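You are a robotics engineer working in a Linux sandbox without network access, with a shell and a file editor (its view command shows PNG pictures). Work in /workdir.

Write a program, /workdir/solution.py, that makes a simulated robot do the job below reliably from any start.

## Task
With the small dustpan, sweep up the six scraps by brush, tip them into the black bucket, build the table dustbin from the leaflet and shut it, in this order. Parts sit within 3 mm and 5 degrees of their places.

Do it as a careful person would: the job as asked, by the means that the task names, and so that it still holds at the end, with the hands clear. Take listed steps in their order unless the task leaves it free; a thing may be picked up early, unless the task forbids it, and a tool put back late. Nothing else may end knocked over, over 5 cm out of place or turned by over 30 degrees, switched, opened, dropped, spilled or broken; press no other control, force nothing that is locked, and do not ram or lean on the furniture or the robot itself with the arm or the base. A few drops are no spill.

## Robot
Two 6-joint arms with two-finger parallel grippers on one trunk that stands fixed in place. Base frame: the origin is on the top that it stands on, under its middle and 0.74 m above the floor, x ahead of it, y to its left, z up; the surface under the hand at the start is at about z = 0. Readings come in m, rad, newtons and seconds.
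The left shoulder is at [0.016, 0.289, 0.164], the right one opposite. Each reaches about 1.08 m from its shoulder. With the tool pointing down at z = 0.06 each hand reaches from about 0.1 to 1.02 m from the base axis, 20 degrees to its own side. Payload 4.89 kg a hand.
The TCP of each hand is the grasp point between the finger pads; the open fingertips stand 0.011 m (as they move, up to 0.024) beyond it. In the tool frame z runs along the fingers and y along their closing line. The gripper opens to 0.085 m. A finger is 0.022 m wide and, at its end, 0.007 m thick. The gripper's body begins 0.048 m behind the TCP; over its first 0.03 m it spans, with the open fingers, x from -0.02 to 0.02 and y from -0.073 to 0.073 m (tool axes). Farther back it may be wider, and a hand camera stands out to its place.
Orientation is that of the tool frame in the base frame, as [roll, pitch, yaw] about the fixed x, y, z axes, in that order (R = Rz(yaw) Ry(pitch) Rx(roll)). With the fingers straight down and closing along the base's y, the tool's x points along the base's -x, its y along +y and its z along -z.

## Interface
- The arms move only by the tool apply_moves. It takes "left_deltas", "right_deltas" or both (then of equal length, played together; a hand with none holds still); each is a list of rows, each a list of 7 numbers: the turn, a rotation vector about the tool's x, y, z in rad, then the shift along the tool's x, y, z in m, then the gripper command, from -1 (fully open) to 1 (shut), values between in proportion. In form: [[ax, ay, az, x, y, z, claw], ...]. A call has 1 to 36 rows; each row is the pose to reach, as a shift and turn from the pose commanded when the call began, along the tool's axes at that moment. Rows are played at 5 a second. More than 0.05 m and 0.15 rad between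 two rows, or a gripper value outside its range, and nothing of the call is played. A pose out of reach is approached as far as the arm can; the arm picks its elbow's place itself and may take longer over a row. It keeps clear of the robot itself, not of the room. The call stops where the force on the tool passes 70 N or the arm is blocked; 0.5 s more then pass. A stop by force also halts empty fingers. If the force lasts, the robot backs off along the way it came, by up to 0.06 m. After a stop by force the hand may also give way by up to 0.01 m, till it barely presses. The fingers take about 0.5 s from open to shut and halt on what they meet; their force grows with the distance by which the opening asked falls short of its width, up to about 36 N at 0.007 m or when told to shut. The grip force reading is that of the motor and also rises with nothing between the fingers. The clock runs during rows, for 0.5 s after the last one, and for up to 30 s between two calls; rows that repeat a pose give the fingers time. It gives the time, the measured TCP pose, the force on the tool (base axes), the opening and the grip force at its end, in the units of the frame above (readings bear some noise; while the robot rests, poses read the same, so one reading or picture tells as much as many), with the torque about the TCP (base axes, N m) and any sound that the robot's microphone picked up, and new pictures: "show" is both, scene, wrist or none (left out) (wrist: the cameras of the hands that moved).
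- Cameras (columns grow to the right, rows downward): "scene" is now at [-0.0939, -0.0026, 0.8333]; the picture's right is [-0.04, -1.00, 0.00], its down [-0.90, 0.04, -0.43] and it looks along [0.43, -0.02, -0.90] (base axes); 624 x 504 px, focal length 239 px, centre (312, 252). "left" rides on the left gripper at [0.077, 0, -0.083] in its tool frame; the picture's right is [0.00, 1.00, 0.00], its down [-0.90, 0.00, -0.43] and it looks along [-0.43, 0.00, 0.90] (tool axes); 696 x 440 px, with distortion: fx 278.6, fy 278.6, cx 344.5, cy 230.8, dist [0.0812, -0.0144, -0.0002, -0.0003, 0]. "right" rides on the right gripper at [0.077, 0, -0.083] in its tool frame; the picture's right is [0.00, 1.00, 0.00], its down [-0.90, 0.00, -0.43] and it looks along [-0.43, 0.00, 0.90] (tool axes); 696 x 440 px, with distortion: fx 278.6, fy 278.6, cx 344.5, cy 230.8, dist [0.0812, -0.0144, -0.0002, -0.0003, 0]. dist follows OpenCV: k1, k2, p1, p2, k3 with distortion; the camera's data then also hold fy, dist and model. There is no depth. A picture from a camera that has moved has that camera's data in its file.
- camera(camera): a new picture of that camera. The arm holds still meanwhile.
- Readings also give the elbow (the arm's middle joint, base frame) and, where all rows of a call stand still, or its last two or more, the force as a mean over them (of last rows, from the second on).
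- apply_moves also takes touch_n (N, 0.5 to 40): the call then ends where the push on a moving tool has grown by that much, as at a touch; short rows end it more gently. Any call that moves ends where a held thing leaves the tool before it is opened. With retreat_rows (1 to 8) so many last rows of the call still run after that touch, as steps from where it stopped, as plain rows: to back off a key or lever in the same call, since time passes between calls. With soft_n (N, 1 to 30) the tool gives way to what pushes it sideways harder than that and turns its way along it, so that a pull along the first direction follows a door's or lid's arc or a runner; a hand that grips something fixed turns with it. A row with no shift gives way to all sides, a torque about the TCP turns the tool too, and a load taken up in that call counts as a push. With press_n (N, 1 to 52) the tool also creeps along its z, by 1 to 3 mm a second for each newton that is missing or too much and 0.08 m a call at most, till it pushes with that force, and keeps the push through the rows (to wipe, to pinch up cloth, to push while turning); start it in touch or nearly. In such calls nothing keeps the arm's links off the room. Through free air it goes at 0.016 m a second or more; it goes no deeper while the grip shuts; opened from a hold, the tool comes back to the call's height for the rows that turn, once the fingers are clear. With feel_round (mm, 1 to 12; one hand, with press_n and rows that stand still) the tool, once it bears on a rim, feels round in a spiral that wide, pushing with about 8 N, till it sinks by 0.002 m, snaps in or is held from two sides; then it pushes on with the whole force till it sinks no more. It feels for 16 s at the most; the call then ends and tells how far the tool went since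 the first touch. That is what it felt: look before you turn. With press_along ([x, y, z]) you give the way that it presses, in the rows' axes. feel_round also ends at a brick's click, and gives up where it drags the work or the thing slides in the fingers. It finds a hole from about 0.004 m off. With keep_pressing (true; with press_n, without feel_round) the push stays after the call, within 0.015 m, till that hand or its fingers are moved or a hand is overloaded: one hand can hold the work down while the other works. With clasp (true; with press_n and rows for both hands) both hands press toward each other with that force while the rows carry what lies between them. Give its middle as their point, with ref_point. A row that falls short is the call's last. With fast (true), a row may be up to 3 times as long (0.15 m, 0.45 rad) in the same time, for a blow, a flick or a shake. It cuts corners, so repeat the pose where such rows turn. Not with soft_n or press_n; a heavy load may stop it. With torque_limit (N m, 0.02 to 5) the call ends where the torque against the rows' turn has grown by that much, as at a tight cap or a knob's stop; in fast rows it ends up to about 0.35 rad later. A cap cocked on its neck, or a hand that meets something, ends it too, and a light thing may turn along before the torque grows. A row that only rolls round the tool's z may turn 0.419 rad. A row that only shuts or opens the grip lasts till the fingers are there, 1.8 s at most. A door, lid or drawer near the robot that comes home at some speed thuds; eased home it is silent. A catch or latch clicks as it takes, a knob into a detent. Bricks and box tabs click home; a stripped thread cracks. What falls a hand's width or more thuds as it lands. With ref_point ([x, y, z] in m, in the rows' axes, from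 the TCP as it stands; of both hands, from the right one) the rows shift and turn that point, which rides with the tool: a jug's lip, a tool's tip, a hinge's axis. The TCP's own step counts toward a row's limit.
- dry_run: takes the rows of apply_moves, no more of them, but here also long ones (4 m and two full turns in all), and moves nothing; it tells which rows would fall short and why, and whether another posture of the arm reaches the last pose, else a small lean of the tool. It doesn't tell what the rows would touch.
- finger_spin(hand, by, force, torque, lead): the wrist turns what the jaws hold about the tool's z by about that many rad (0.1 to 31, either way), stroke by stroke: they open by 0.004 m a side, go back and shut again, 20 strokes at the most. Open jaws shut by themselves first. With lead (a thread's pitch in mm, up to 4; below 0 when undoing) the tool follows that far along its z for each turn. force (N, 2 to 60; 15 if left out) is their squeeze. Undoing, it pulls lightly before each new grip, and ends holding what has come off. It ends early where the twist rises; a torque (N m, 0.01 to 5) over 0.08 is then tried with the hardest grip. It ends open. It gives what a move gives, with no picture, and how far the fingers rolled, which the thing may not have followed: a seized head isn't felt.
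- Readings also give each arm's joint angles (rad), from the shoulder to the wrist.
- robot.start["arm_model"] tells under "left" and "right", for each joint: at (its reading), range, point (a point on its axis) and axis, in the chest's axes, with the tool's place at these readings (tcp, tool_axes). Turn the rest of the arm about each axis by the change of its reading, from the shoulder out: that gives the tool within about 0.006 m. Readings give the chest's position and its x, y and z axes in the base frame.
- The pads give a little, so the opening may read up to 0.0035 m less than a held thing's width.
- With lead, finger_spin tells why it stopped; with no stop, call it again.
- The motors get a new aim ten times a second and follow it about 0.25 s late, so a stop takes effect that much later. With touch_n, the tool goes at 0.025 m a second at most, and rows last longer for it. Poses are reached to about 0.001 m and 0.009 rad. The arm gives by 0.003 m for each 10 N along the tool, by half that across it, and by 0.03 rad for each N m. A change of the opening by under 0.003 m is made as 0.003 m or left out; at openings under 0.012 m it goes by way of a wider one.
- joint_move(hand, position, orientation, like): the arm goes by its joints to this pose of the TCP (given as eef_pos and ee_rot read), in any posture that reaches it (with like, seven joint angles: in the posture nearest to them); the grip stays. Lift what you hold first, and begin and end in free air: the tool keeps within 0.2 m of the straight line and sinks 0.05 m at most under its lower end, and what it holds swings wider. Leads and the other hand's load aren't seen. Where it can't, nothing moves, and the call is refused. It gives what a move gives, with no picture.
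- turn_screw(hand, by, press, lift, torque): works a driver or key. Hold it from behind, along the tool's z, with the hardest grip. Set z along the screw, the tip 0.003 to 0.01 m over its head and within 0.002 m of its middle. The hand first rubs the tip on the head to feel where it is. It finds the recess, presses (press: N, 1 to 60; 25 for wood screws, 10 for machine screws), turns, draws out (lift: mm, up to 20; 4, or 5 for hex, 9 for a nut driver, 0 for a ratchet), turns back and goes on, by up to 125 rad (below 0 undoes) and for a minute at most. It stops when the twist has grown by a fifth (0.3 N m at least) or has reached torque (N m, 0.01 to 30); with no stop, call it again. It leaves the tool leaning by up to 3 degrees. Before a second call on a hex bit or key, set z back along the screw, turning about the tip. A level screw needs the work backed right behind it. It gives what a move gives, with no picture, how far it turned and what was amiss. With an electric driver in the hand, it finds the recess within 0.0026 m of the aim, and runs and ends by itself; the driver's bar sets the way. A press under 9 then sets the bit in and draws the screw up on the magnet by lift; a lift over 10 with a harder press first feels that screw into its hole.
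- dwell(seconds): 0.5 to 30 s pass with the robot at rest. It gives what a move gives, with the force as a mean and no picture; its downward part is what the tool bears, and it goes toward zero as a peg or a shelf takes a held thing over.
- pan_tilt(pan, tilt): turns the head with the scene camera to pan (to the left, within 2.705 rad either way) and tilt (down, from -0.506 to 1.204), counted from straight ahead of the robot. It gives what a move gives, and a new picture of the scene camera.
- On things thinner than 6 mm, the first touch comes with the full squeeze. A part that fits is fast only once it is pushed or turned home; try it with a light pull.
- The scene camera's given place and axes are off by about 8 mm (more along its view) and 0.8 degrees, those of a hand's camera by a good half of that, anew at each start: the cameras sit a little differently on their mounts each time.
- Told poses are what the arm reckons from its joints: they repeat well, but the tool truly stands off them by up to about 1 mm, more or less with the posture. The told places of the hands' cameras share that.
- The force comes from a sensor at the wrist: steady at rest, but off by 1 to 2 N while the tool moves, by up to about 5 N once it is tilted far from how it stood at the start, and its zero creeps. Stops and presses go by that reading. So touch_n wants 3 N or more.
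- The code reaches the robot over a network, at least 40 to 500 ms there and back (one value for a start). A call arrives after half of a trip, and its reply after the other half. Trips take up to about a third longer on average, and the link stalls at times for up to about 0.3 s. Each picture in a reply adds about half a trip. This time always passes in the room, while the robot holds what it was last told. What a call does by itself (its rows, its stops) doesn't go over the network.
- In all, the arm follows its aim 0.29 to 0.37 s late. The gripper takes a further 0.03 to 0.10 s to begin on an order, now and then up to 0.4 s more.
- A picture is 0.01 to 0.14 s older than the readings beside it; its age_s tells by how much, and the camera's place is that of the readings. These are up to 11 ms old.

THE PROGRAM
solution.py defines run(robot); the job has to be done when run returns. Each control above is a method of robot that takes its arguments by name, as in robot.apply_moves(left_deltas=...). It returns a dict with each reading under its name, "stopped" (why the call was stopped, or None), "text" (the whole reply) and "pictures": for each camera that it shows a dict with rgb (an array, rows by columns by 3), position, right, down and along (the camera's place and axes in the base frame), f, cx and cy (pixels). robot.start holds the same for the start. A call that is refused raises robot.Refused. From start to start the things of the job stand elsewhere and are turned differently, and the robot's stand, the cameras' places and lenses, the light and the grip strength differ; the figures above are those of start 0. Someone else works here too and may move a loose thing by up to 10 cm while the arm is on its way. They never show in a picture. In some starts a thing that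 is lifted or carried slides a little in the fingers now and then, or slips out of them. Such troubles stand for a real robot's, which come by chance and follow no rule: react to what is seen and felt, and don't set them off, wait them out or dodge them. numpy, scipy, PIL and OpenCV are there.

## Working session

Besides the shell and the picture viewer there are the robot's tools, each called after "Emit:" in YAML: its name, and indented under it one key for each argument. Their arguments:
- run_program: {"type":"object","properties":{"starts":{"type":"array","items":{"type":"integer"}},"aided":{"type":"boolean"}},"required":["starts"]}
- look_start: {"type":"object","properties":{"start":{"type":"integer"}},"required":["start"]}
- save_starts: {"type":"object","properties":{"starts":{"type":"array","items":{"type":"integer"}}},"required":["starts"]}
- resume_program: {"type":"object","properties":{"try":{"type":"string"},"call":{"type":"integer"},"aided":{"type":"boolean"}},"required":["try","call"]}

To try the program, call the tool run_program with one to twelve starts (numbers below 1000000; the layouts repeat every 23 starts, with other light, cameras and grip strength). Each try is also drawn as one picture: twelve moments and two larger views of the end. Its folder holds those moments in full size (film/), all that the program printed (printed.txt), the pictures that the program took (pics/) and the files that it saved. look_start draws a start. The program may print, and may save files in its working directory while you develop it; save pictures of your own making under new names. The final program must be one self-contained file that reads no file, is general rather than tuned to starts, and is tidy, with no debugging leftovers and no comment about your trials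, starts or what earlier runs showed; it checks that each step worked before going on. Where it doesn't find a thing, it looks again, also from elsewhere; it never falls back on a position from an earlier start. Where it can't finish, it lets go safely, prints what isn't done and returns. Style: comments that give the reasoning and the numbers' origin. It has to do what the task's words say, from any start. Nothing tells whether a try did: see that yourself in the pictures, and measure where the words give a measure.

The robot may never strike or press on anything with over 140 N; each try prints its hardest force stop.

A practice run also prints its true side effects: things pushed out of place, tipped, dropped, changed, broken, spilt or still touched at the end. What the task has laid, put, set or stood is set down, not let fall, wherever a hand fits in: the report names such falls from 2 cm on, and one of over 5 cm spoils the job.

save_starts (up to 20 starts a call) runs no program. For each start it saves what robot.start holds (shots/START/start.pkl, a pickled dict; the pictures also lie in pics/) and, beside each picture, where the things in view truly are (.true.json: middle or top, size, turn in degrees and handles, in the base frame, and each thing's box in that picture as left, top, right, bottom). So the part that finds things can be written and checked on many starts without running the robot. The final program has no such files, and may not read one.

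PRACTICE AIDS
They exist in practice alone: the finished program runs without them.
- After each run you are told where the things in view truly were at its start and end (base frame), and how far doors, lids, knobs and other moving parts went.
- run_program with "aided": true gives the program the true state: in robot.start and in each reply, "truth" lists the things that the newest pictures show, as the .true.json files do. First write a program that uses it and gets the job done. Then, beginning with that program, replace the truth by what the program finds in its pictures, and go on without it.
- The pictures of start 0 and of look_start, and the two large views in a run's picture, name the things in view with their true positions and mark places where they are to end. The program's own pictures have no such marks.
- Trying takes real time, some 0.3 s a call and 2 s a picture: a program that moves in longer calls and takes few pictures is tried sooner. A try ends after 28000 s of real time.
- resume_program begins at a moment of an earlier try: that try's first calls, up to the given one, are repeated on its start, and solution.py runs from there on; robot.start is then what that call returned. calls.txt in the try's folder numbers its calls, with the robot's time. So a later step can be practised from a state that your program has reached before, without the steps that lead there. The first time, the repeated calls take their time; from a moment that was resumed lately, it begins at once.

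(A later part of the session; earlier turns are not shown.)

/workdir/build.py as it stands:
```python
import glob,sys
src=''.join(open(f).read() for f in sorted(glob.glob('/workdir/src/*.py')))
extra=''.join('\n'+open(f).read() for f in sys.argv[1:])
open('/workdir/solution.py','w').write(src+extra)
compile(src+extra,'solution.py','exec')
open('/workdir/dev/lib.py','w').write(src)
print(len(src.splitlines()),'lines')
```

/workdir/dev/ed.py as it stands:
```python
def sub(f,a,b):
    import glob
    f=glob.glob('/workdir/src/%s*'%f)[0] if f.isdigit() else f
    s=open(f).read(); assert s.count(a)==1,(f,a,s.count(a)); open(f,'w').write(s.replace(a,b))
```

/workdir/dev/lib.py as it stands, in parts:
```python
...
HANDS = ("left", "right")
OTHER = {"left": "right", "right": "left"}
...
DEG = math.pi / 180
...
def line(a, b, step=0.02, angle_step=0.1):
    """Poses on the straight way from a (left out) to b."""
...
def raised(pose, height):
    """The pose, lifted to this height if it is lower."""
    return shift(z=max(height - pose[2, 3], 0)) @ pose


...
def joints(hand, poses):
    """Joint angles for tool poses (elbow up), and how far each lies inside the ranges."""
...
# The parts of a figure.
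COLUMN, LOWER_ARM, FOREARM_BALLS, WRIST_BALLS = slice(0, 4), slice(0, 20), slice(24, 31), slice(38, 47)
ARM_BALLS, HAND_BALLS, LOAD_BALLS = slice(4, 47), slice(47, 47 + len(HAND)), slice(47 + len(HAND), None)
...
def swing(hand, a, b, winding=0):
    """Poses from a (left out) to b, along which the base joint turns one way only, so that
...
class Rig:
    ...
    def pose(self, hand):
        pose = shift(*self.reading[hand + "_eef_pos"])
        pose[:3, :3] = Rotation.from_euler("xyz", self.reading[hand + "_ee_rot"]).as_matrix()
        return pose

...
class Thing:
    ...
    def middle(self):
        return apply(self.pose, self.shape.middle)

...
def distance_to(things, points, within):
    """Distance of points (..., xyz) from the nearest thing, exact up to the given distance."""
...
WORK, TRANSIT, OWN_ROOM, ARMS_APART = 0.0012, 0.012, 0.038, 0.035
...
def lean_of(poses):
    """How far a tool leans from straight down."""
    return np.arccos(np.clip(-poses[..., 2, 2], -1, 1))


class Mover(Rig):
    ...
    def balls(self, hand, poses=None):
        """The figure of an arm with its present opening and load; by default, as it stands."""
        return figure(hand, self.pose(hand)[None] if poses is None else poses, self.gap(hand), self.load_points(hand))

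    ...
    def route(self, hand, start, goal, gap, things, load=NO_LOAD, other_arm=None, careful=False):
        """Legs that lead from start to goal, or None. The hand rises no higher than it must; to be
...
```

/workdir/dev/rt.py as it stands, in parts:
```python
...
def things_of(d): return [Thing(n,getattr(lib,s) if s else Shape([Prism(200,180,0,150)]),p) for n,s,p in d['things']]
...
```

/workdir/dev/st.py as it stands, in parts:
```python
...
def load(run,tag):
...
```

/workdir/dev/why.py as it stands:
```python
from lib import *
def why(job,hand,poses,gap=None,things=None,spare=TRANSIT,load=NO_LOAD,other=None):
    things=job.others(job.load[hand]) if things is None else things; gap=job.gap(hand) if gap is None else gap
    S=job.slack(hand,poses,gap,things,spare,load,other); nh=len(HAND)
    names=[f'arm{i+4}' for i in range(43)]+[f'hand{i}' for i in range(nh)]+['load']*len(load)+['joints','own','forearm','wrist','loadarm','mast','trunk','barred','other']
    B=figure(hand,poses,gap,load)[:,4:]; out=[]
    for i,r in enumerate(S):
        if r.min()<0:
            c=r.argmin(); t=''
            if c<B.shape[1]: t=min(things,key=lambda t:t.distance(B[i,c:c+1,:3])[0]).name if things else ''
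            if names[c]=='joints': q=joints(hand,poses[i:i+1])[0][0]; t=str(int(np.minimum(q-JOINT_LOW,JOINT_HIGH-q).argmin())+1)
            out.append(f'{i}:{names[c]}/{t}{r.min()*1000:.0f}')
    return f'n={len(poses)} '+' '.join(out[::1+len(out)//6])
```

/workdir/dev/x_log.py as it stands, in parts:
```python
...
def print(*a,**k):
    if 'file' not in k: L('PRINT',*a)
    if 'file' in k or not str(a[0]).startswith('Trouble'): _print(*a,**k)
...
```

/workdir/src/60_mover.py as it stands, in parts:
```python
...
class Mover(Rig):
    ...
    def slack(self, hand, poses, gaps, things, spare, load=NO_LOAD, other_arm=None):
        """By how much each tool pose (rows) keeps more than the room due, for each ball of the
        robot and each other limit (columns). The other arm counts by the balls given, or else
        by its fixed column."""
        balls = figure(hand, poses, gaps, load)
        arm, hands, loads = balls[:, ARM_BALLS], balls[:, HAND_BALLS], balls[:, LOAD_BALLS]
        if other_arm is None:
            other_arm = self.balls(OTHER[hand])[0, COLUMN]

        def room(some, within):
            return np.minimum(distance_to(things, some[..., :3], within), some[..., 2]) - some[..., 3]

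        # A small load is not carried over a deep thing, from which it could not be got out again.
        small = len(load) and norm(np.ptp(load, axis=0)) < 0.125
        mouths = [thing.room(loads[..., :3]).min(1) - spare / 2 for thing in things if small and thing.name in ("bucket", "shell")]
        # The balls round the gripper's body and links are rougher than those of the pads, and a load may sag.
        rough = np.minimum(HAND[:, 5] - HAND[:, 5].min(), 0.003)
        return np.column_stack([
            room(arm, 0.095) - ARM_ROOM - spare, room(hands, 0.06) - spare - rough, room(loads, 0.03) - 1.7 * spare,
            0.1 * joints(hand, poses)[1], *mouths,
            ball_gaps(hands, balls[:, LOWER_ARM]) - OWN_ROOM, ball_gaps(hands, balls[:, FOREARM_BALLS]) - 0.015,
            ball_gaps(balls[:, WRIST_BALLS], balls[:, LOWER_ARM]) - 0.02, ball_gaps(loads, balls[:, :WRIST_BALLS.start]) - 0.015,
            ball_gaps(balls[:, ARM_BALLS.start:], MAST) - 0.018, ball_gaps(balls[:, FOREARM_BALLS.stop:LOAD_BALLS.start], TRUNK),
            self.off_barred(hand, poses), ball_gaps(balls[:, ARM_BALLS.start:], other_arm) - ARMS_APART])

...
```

```bash
cd /workdir/dev; export OMP_NUM_THREADS=1; ls out/nw*; cat > t_4b.py <<'E'
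import fake,lib,pickle,sys,rt
from lib import *
from why import why
d=pickle.load(open(f'out/nw{sys.argv[1]}.pkl','rb')); j=rt.j; j.things=rt.things_of(d); j.reading=d['reading']; h=d['hand']; o=OTHER[h]
print([(x.name,(x.middle()*100).round().tolist()) for x in j.things]); print(h,d['k'].keys(),d['k'].get('other_stays'))
for k in HANDS: print(k,(j.pose(k)[:3,3]*100).round(),round(lean_of(j.pose(k))/DEG),joints(k,j.pose(k)[None])[0].round(2))
g=d['goal']; print('goal',(g[:3,3]*100).round(),round(lean_of(g)/DEG),joints(h,g[None])[0].round(2))
ob=j.balls(o)[0]
print('goal0',why(j,h,g[None],0,None,0,d['load'],ob)); print('goalT',why(j,h,g[None],0,None,TRANSIT,d['load'],ob))
print('up',why(j,h,line(g,raised(g,0.48)),0,None,TRANSIT,d['load'],ob))
s=j.pose(h); print('start up',why(j,h,line(s,raised(s,0.48)),0,None,TRANSIT,d['load'],ob))
for z in (0.22,0.3,0.4):
  for w in (0,1,-1): print(z,w,why(j,h,swing(h,raised(s,z),raised(g,z),w),0,None,TRANSIT,d['load'],ob))
print([bool(j.route(h,s,g,0,j.things,d['load'],ob)) for _ in range(5)],[bool(j.route(h,s,g,0,j.things,d['load'],None)) for _ in range(5)])
E
python3 t_4b.py 4
```

```text
out/nw4.pklTraceback (most recent call last):
  File "/workdir/dev/t_4b.py", line 5, in <module>
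    print([(x.name,(x.middle()*100).round().tolist()) for x in j.things]); print(h,d['k'].keys(),d['k'].get('other_stays'))
    ~~~~~^^^^^^^^^^^^^^^^^^^^^^^^^^^^^^^^^^^^^^^^^^^^^^^^^^^^^^^^^^^^^^^^
  File "/workdir/dev/fake.py", line 87, in <lambda>
    lib.print=lambda t:_p(t.split(' Not done')[0])
                          ^^^^^^^
AttributeError: 'list' object has no attribute 'split'
```

```bash
cd /workdir/dev; export OMP_NUM_THREADS=1; sed -i 's/^from why import why$/from why import why\nfrom builtins import print/' t_4b.py; python3 t_4b.py 4
```

```text
[('leaflet', [57.0, -17.0, 13.0]), ('shell', [26.0, -10.0, 8.0]), ('bucket', [30.0, 12.0, 6.0]), ('hoop', [39.0, -2.0, 1.0]), ('plinth', [26.0, -10.0, 1.0]), ('collar', [46.0, 22.0, 2.0]), ('lid', [43.0, 29.0, 9.0]), ('pan', [13.0, -64.0, 2.0]), ('brush', [39.0, -44.0, 3.0]), ('roll', [26.0, -14.0, 2.0]), ('roll', [26.0, -6.0, 2.0]), ('pod', [26.0, -10.0, 2.0]), ('comb', [31.0, -55.0, 1.0]), ('hook', [15.0, -51.0, 1.0]), ('label', [31.0, -34.0, 1.0]), ('table', [30.0, -9.0, 50.0])]
left dict_keys(['then', 'other_stays']) True
left [30. 35. 23.] 14 [[-0.5  -0.97  2.43  1.63  1.38 -0.84]]
right [ 26. -18.  21.] 18 [[ 0.13 -0.68  2.4   1.76  1.26  0.14]]
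goal [26. -2. 21.] 18 [[ 0.74 -0.15  2.15  2.21  1.34 -0.81]]
goal0 n=1 
goalT n=1 0:arm24/table-3
up n=14 0:arm24/table-9 3:arm24/table-21 6:arm24/table-27 9:arm24/table-26 12:arm24/table-20
start up n=13 
0.22 0 n=35 1:arm34/table-1 5:arm34/table-3 21:arm24/table-7 25:arm24/table-17 29:arm24/table-17 33:arm24/table-9
0.22 1 n=102 3:arm34/table-0 14:arm34/table-4 59:arm24/table-3 70:arm24/table-18 81:arm24/table-25 92:arm24/table-19
0.22 -1 n=151 7:arm34/table-0 25:arm34/table-3 58:joints/6-1 103:arm24/table-15 121:arm24/table-16 139:arm24/table-10
0.3 0 n=35 1:arm34/table-1 5:arm34/table-3 20:arm24/table-7 24:arm24/table-23 28:arm24/table-29 32:arm24/table-27
0.3 1 n=102 3:arm34/table-0 15:arm34/table-4 60:arm24/table-6 72:arm24/table-23 84:arm24/table-32 96:arm24/table-28
0.3 -1 n=151 7:arm34/table-0 25:arm34/table-3 58:joints/6-1 102:arm24/table-20 120:arm24/table-27 138:arm24/table-26
0.4 0 n=35 1:arm34/table-1 5:arm34/table-3 21:arm24/table-10 25:arm24/table-25 29:arm24/table-30 33:arm24/table-28
0.4 1 n=102 3:arm34/table-0 14:arm34/table-4 60:arm24/table-2 71:arm24/table-17 82:arm24/table-27 93:arm24/table-30
0.4 -1 n=151 7:arm34/table-0 25:arm34/table-3 58:joints/6-1 103:arm24/table-19 121:arm24/table-28 139:arm24/table-29
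[False, False, False, False, False] [False, False, False, False, False]
```

```bash
cd /workdir; export OMP_NUM_THREADS=1; python3 - <<'E'
import sys,re; sys.path.insert(0,'dev')
from ed import sub
sub('60','''# The arm's balls are rough and need more. In turn: the upper arm; the forearm, whose end stands out 69 mm round
# the fourth joint; the wrist's housings; and the last four balls, which lie on the tool's axis.
ARM_ROOM = np.repeat([0.011, 0.034, 0.014, 0.006], [20, 12, 7, 4])''','''# The arm's balls are rough and need more. In turn: upper arm and forearm; the forearm's end, which stands out
# 69 mm round the fourth joint; the wrist's housings; and the last four balls, which lie on the tool's axis.
ARM_ROOM = np.repeat([0.011, 0.034, 0.014, 0.006], [27, 5, 7, 4])''')
E
python3 build.py; cd dev; python3 t_4b.py 4 | tail -1; sleep 45; ls out/nw*; [ -f out/nw12.pkl ] && python3 t_4b.py 12
```

```text
2948 lines
[False, False, False, False, False] [False, False, False, False, False]
out/nw4.pkl
```

```bash
cd /workdir/dev; export OMP_NUM_THREADS=1; python3 t_4b.py 4 | tail -15
```

```text
goal [26. -2. 21.] 18 [[ 0.74 -0.15  2.15  2.21  1.34 -0.81]]
goal0 n=1 
goalT n=1 
up n=14 2:arm20/table-1 5:arm20/table-9 8:arm20/table-10 11:arm20/table-6
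start up n=13 
0.22 0 n=35 1:arm34/table-1 3:arm34/table-3 5:arm34/table-3 7:arm34/table-1
0.22 1 n=102 3:arm34/table-0 12:arm34/table-4 21:arm34/table-2 71:arm20/table-0 80:arm20/table-6 89:arm20/table-4
0.22 -1 n=151 7:arm34/table-0 14:arm34/table-2 21:arm34/table-3 28:arm34/table-2 35:arm34/table-0 57:joints/6-5
0.3 0 n=35 1:arm34/table-1 5:arm34/table-3 24:arm20/table-3 28:arm20/table-11 32:arm20/table-10
0.3 1 n=102 3:arm34/table-0 14:arm34/table-4 62:joints/6-6 75:arm20/table-7 86:arm20/table-14 97:arm20/table-10
0.3 -1 n=151 7:arm34/table-0 22:arm34/table-3 52:joints/6-8 110:arm20/table-5 125:arm20/table-9 140:arm20/table-8
0.4 0 n=35 1:arm34/table-1 5:arm34/table-3 25:arm20/table-6 29:arm20/table-12 33:arm20/table-11
0.4 1 n=102 3:arm34/table-0 13:arm34/table-4 23:arm34/table-1 76:arm20/table-4 86:arm20/table-11 96:arm20/table-12
0.4 -1 n=151 7:arm34/table-0 22:arm34/table-3 52:joints/6-8 112:arm20/table-6 127:arm20/table-11 142:arm20/table-11
[False, False, False, False, False] [False, False, False, False, False]
```

```bash
cd /workdir; export OMP_NUM_THREADS=1; python3 - <<'E'
import sys,re; sys.path.insert(0,'dev')
from ed import sub
sub('60','''# The arm's balls are rough and need more. In turn: upper arm and forearm; the forearm's end, which stands out
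# 69 mm round the fourth joint; the wrist's housings; and the last four balls, which lie on the tool's axis.
ARM_ROOM = np.repeat([0.011, 0.034, 0.014, 0.006], [27, 5, 7, 4])''','''# The arm's balls are rough and need more. In turn: up to the fourth joint; the wrist's housings; and the last
# four balls, which lie on the tool's axis. The forearm's end stands out by 69 mm round the fourth joint.
ARM_ROOM, BULGE_ROOM = np.repeat([0.011, 0.014, 0.006], [32, 7, 4]), 0.034''')
sub('60','''        def room(some, within):
            return np.minimum(distance_to(things, some[..., :3], within), some[..., 2]) - some[..., 3]
''','''        def room(some, within, near=things):
            return np.minimum(distance_to(near, some[..., :3], within), some[..., 2]) - some[..., 3]

        # It is the flat face of the forearm's end that comes near the walls.
        bulge = room(balls[:, BULGE_BALLS], 0.095, [thing for thing in things if thing.name != "table"]) - BULGE_ROOM - spare''')
sub('60','''            0.1 * joints(hand, poses)[1], *mouths,''','''            bulge, 0.1 * joints(hand, poses)[1], *mouths,''')
sub('20','''COLUMN, LOWER_ARM, FOREARM_BALLS, WRIST_BALLS = slice(0, 4), slice(0, 20), slice(24, 31), slice(38, 47)''','''COLUMN, LOWER_ARM, FOREARM_BALLS, BULGE_BALLS, WRIST_BALLS = slice(0, 4), slice(0, 20), slice(24, 31), slice(31, 36), slice(38, 47)''')
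sub('dev/why.py',"['load']*len(load)+['joints'","['load']*len(load)+['bulge']*5+['joints'")
E
sed -n 36,62p src/60_mover.py; python3 build.py; cd dev; python3 t_4b.py 4 | tail -1; pkill -f t_4.py; ./all.sh 4 12 2 5
```

```text
    def load_points(self, hand):
        return apply(inverse(self.pose(hand)), self.load[hand].points()) if self.load[hand] else NO_LOAD

    def balls(self, hand, poses=None):
        """The figure of an arm with its present opening and load; by default, as it stands."""
        return figure(hand, self.pose(hand)[None] if poses is None else poses, self.gap(hand), self.load_points(hand))

    def slack(self, hand, poses, gaps, things, spare, load=NO_LOAD, other_arm=None):
        """By how much each tool pose (rows) keeps more than the room due, for each ball of the
        robot and each other limit (columns). The other arm counts by the balls given, or else
        by its fixed column."""
        balls = figure(hand, poses, gaps, load)
        arm, hands, loads = balls[:, ARM_BALLS], balls[:, HAND_BALLS], balls[:, LOAD_BALLS]
        if other_arm is None:
            other_arm = self.balls(OTHER[hand])[0, COLUMN]

        def room(some, within, near=things):
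            return np.minimum(distance_to(near, some[..., :3], within), some[..., 2]) - some[..., 3]

        # It is the flat face of the forearm's end that comes near the walls.
        bulge = room(balls[:, BULGE_BALLS], 0.095, [thing for thing in things if thing.name != "table"]) - BULGE_ROOM - spare
        # A small load is not carried over a deep thing, from which it could not be got out again.
        small = len(load) and norm(np.ptp(load, axis=0)) < 0.125
        mouths = [thing.room(loads[..., :3]).min(1) - spare / 2 for thing in things if small and thing.name in ("bucket", "shell")]
        # The balls round the gripper's body and links are rougher than those of the pads, and a load may sag.
        rough = np.minimum(HAND[:, 5] - HAND[:, 5].min(), 0.003)
2950 lines
[True, True, True, True, True] [True, True, True, True, True]
--- 4
164s calls 570 rows 5368 pics 182 strokes 4 site 0.26 -0.10 -90 plinth:r15/15 pan:r0/0 brush:r44/45 bucket:l3/3 pan:r15/57 pan:r0/0 label:r15/15 plinth:r0/0 roll:r0/0 roll:r0/0 pod:r0/0 shell:r0/0 bucket:r3/3 hoop:r0/0 collar:l0/0 hook:r60/22 hook:l38/0 comb:r15/15 label:r30/30 label:l30/60 label:r30/30
--- 12
201s calls 528 rows 5261 pics 173 strokes 8 site 0.24 -0.02 -90 pod:r1/0 pan:r17/15 brush:r30/30 bucket:l3/3 pan:r30/42 plinth:r0/0 roll:r0/0 roll:r30/0 pod:r0/0 shell:l0/0 bucket:r3/3 hoop:l0/0 collar:l0/0 hook:r15/15 comb:r13/15 label:r0/0 label:r45/45 label:r0/0
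--- 2
186s calls 572 rows 5590 pics 181 strokes 6 site 0.20 0.00 -110 roll:r0/0 label:r0/0 pan:l15/15 brush:r15/15 bucket:l3/3 pan:r0/72 pan:l15/15 plinth:r0/0 roll:r0/0 roll:l0/0 pod:l0/0 shell:l0/0 bucket:r3/3 hoop:l0/0 collar:l0/0 hook:r0/0 comb:r15/15 label:r0/0 label:r45/45 label:r0/0
--- 5
128s calls 518 rows 5190 pics 163 strokes 6 site 0.20 0.08 -90 pan:r15/15 brush:r0/0 bucket:l30/30 pan:r30/42 plinth:l0/0 roll:r0/0 roll:r30/0 pod:l0/0 shell:l0/0 bucket:r3/3 hoop:l0/0 collar:l1/0 hook:r15/15 comb:r30/30 label:l45/45 label:r15/15
```

```bash
cd /workdir; export OMP_NUM_THREADS=1; echo '{"cap":6000}' > dev/cfg.json; python3 build.py dev/x_log.py; rm -rf src_065; cp -r src src_065; python3 -c "import ast;ast.parse(open('solution.py').read())"; cd dev; (nohup nice -n 19 sh -c 'for n in 13 14 15 16 17 19 20 22 0 ; do timeout 2500 python3 fake.py $n > out/$n.txt 2>&1; done' >/dev/null 2>&1 &)
```

```text
2950 lines
```

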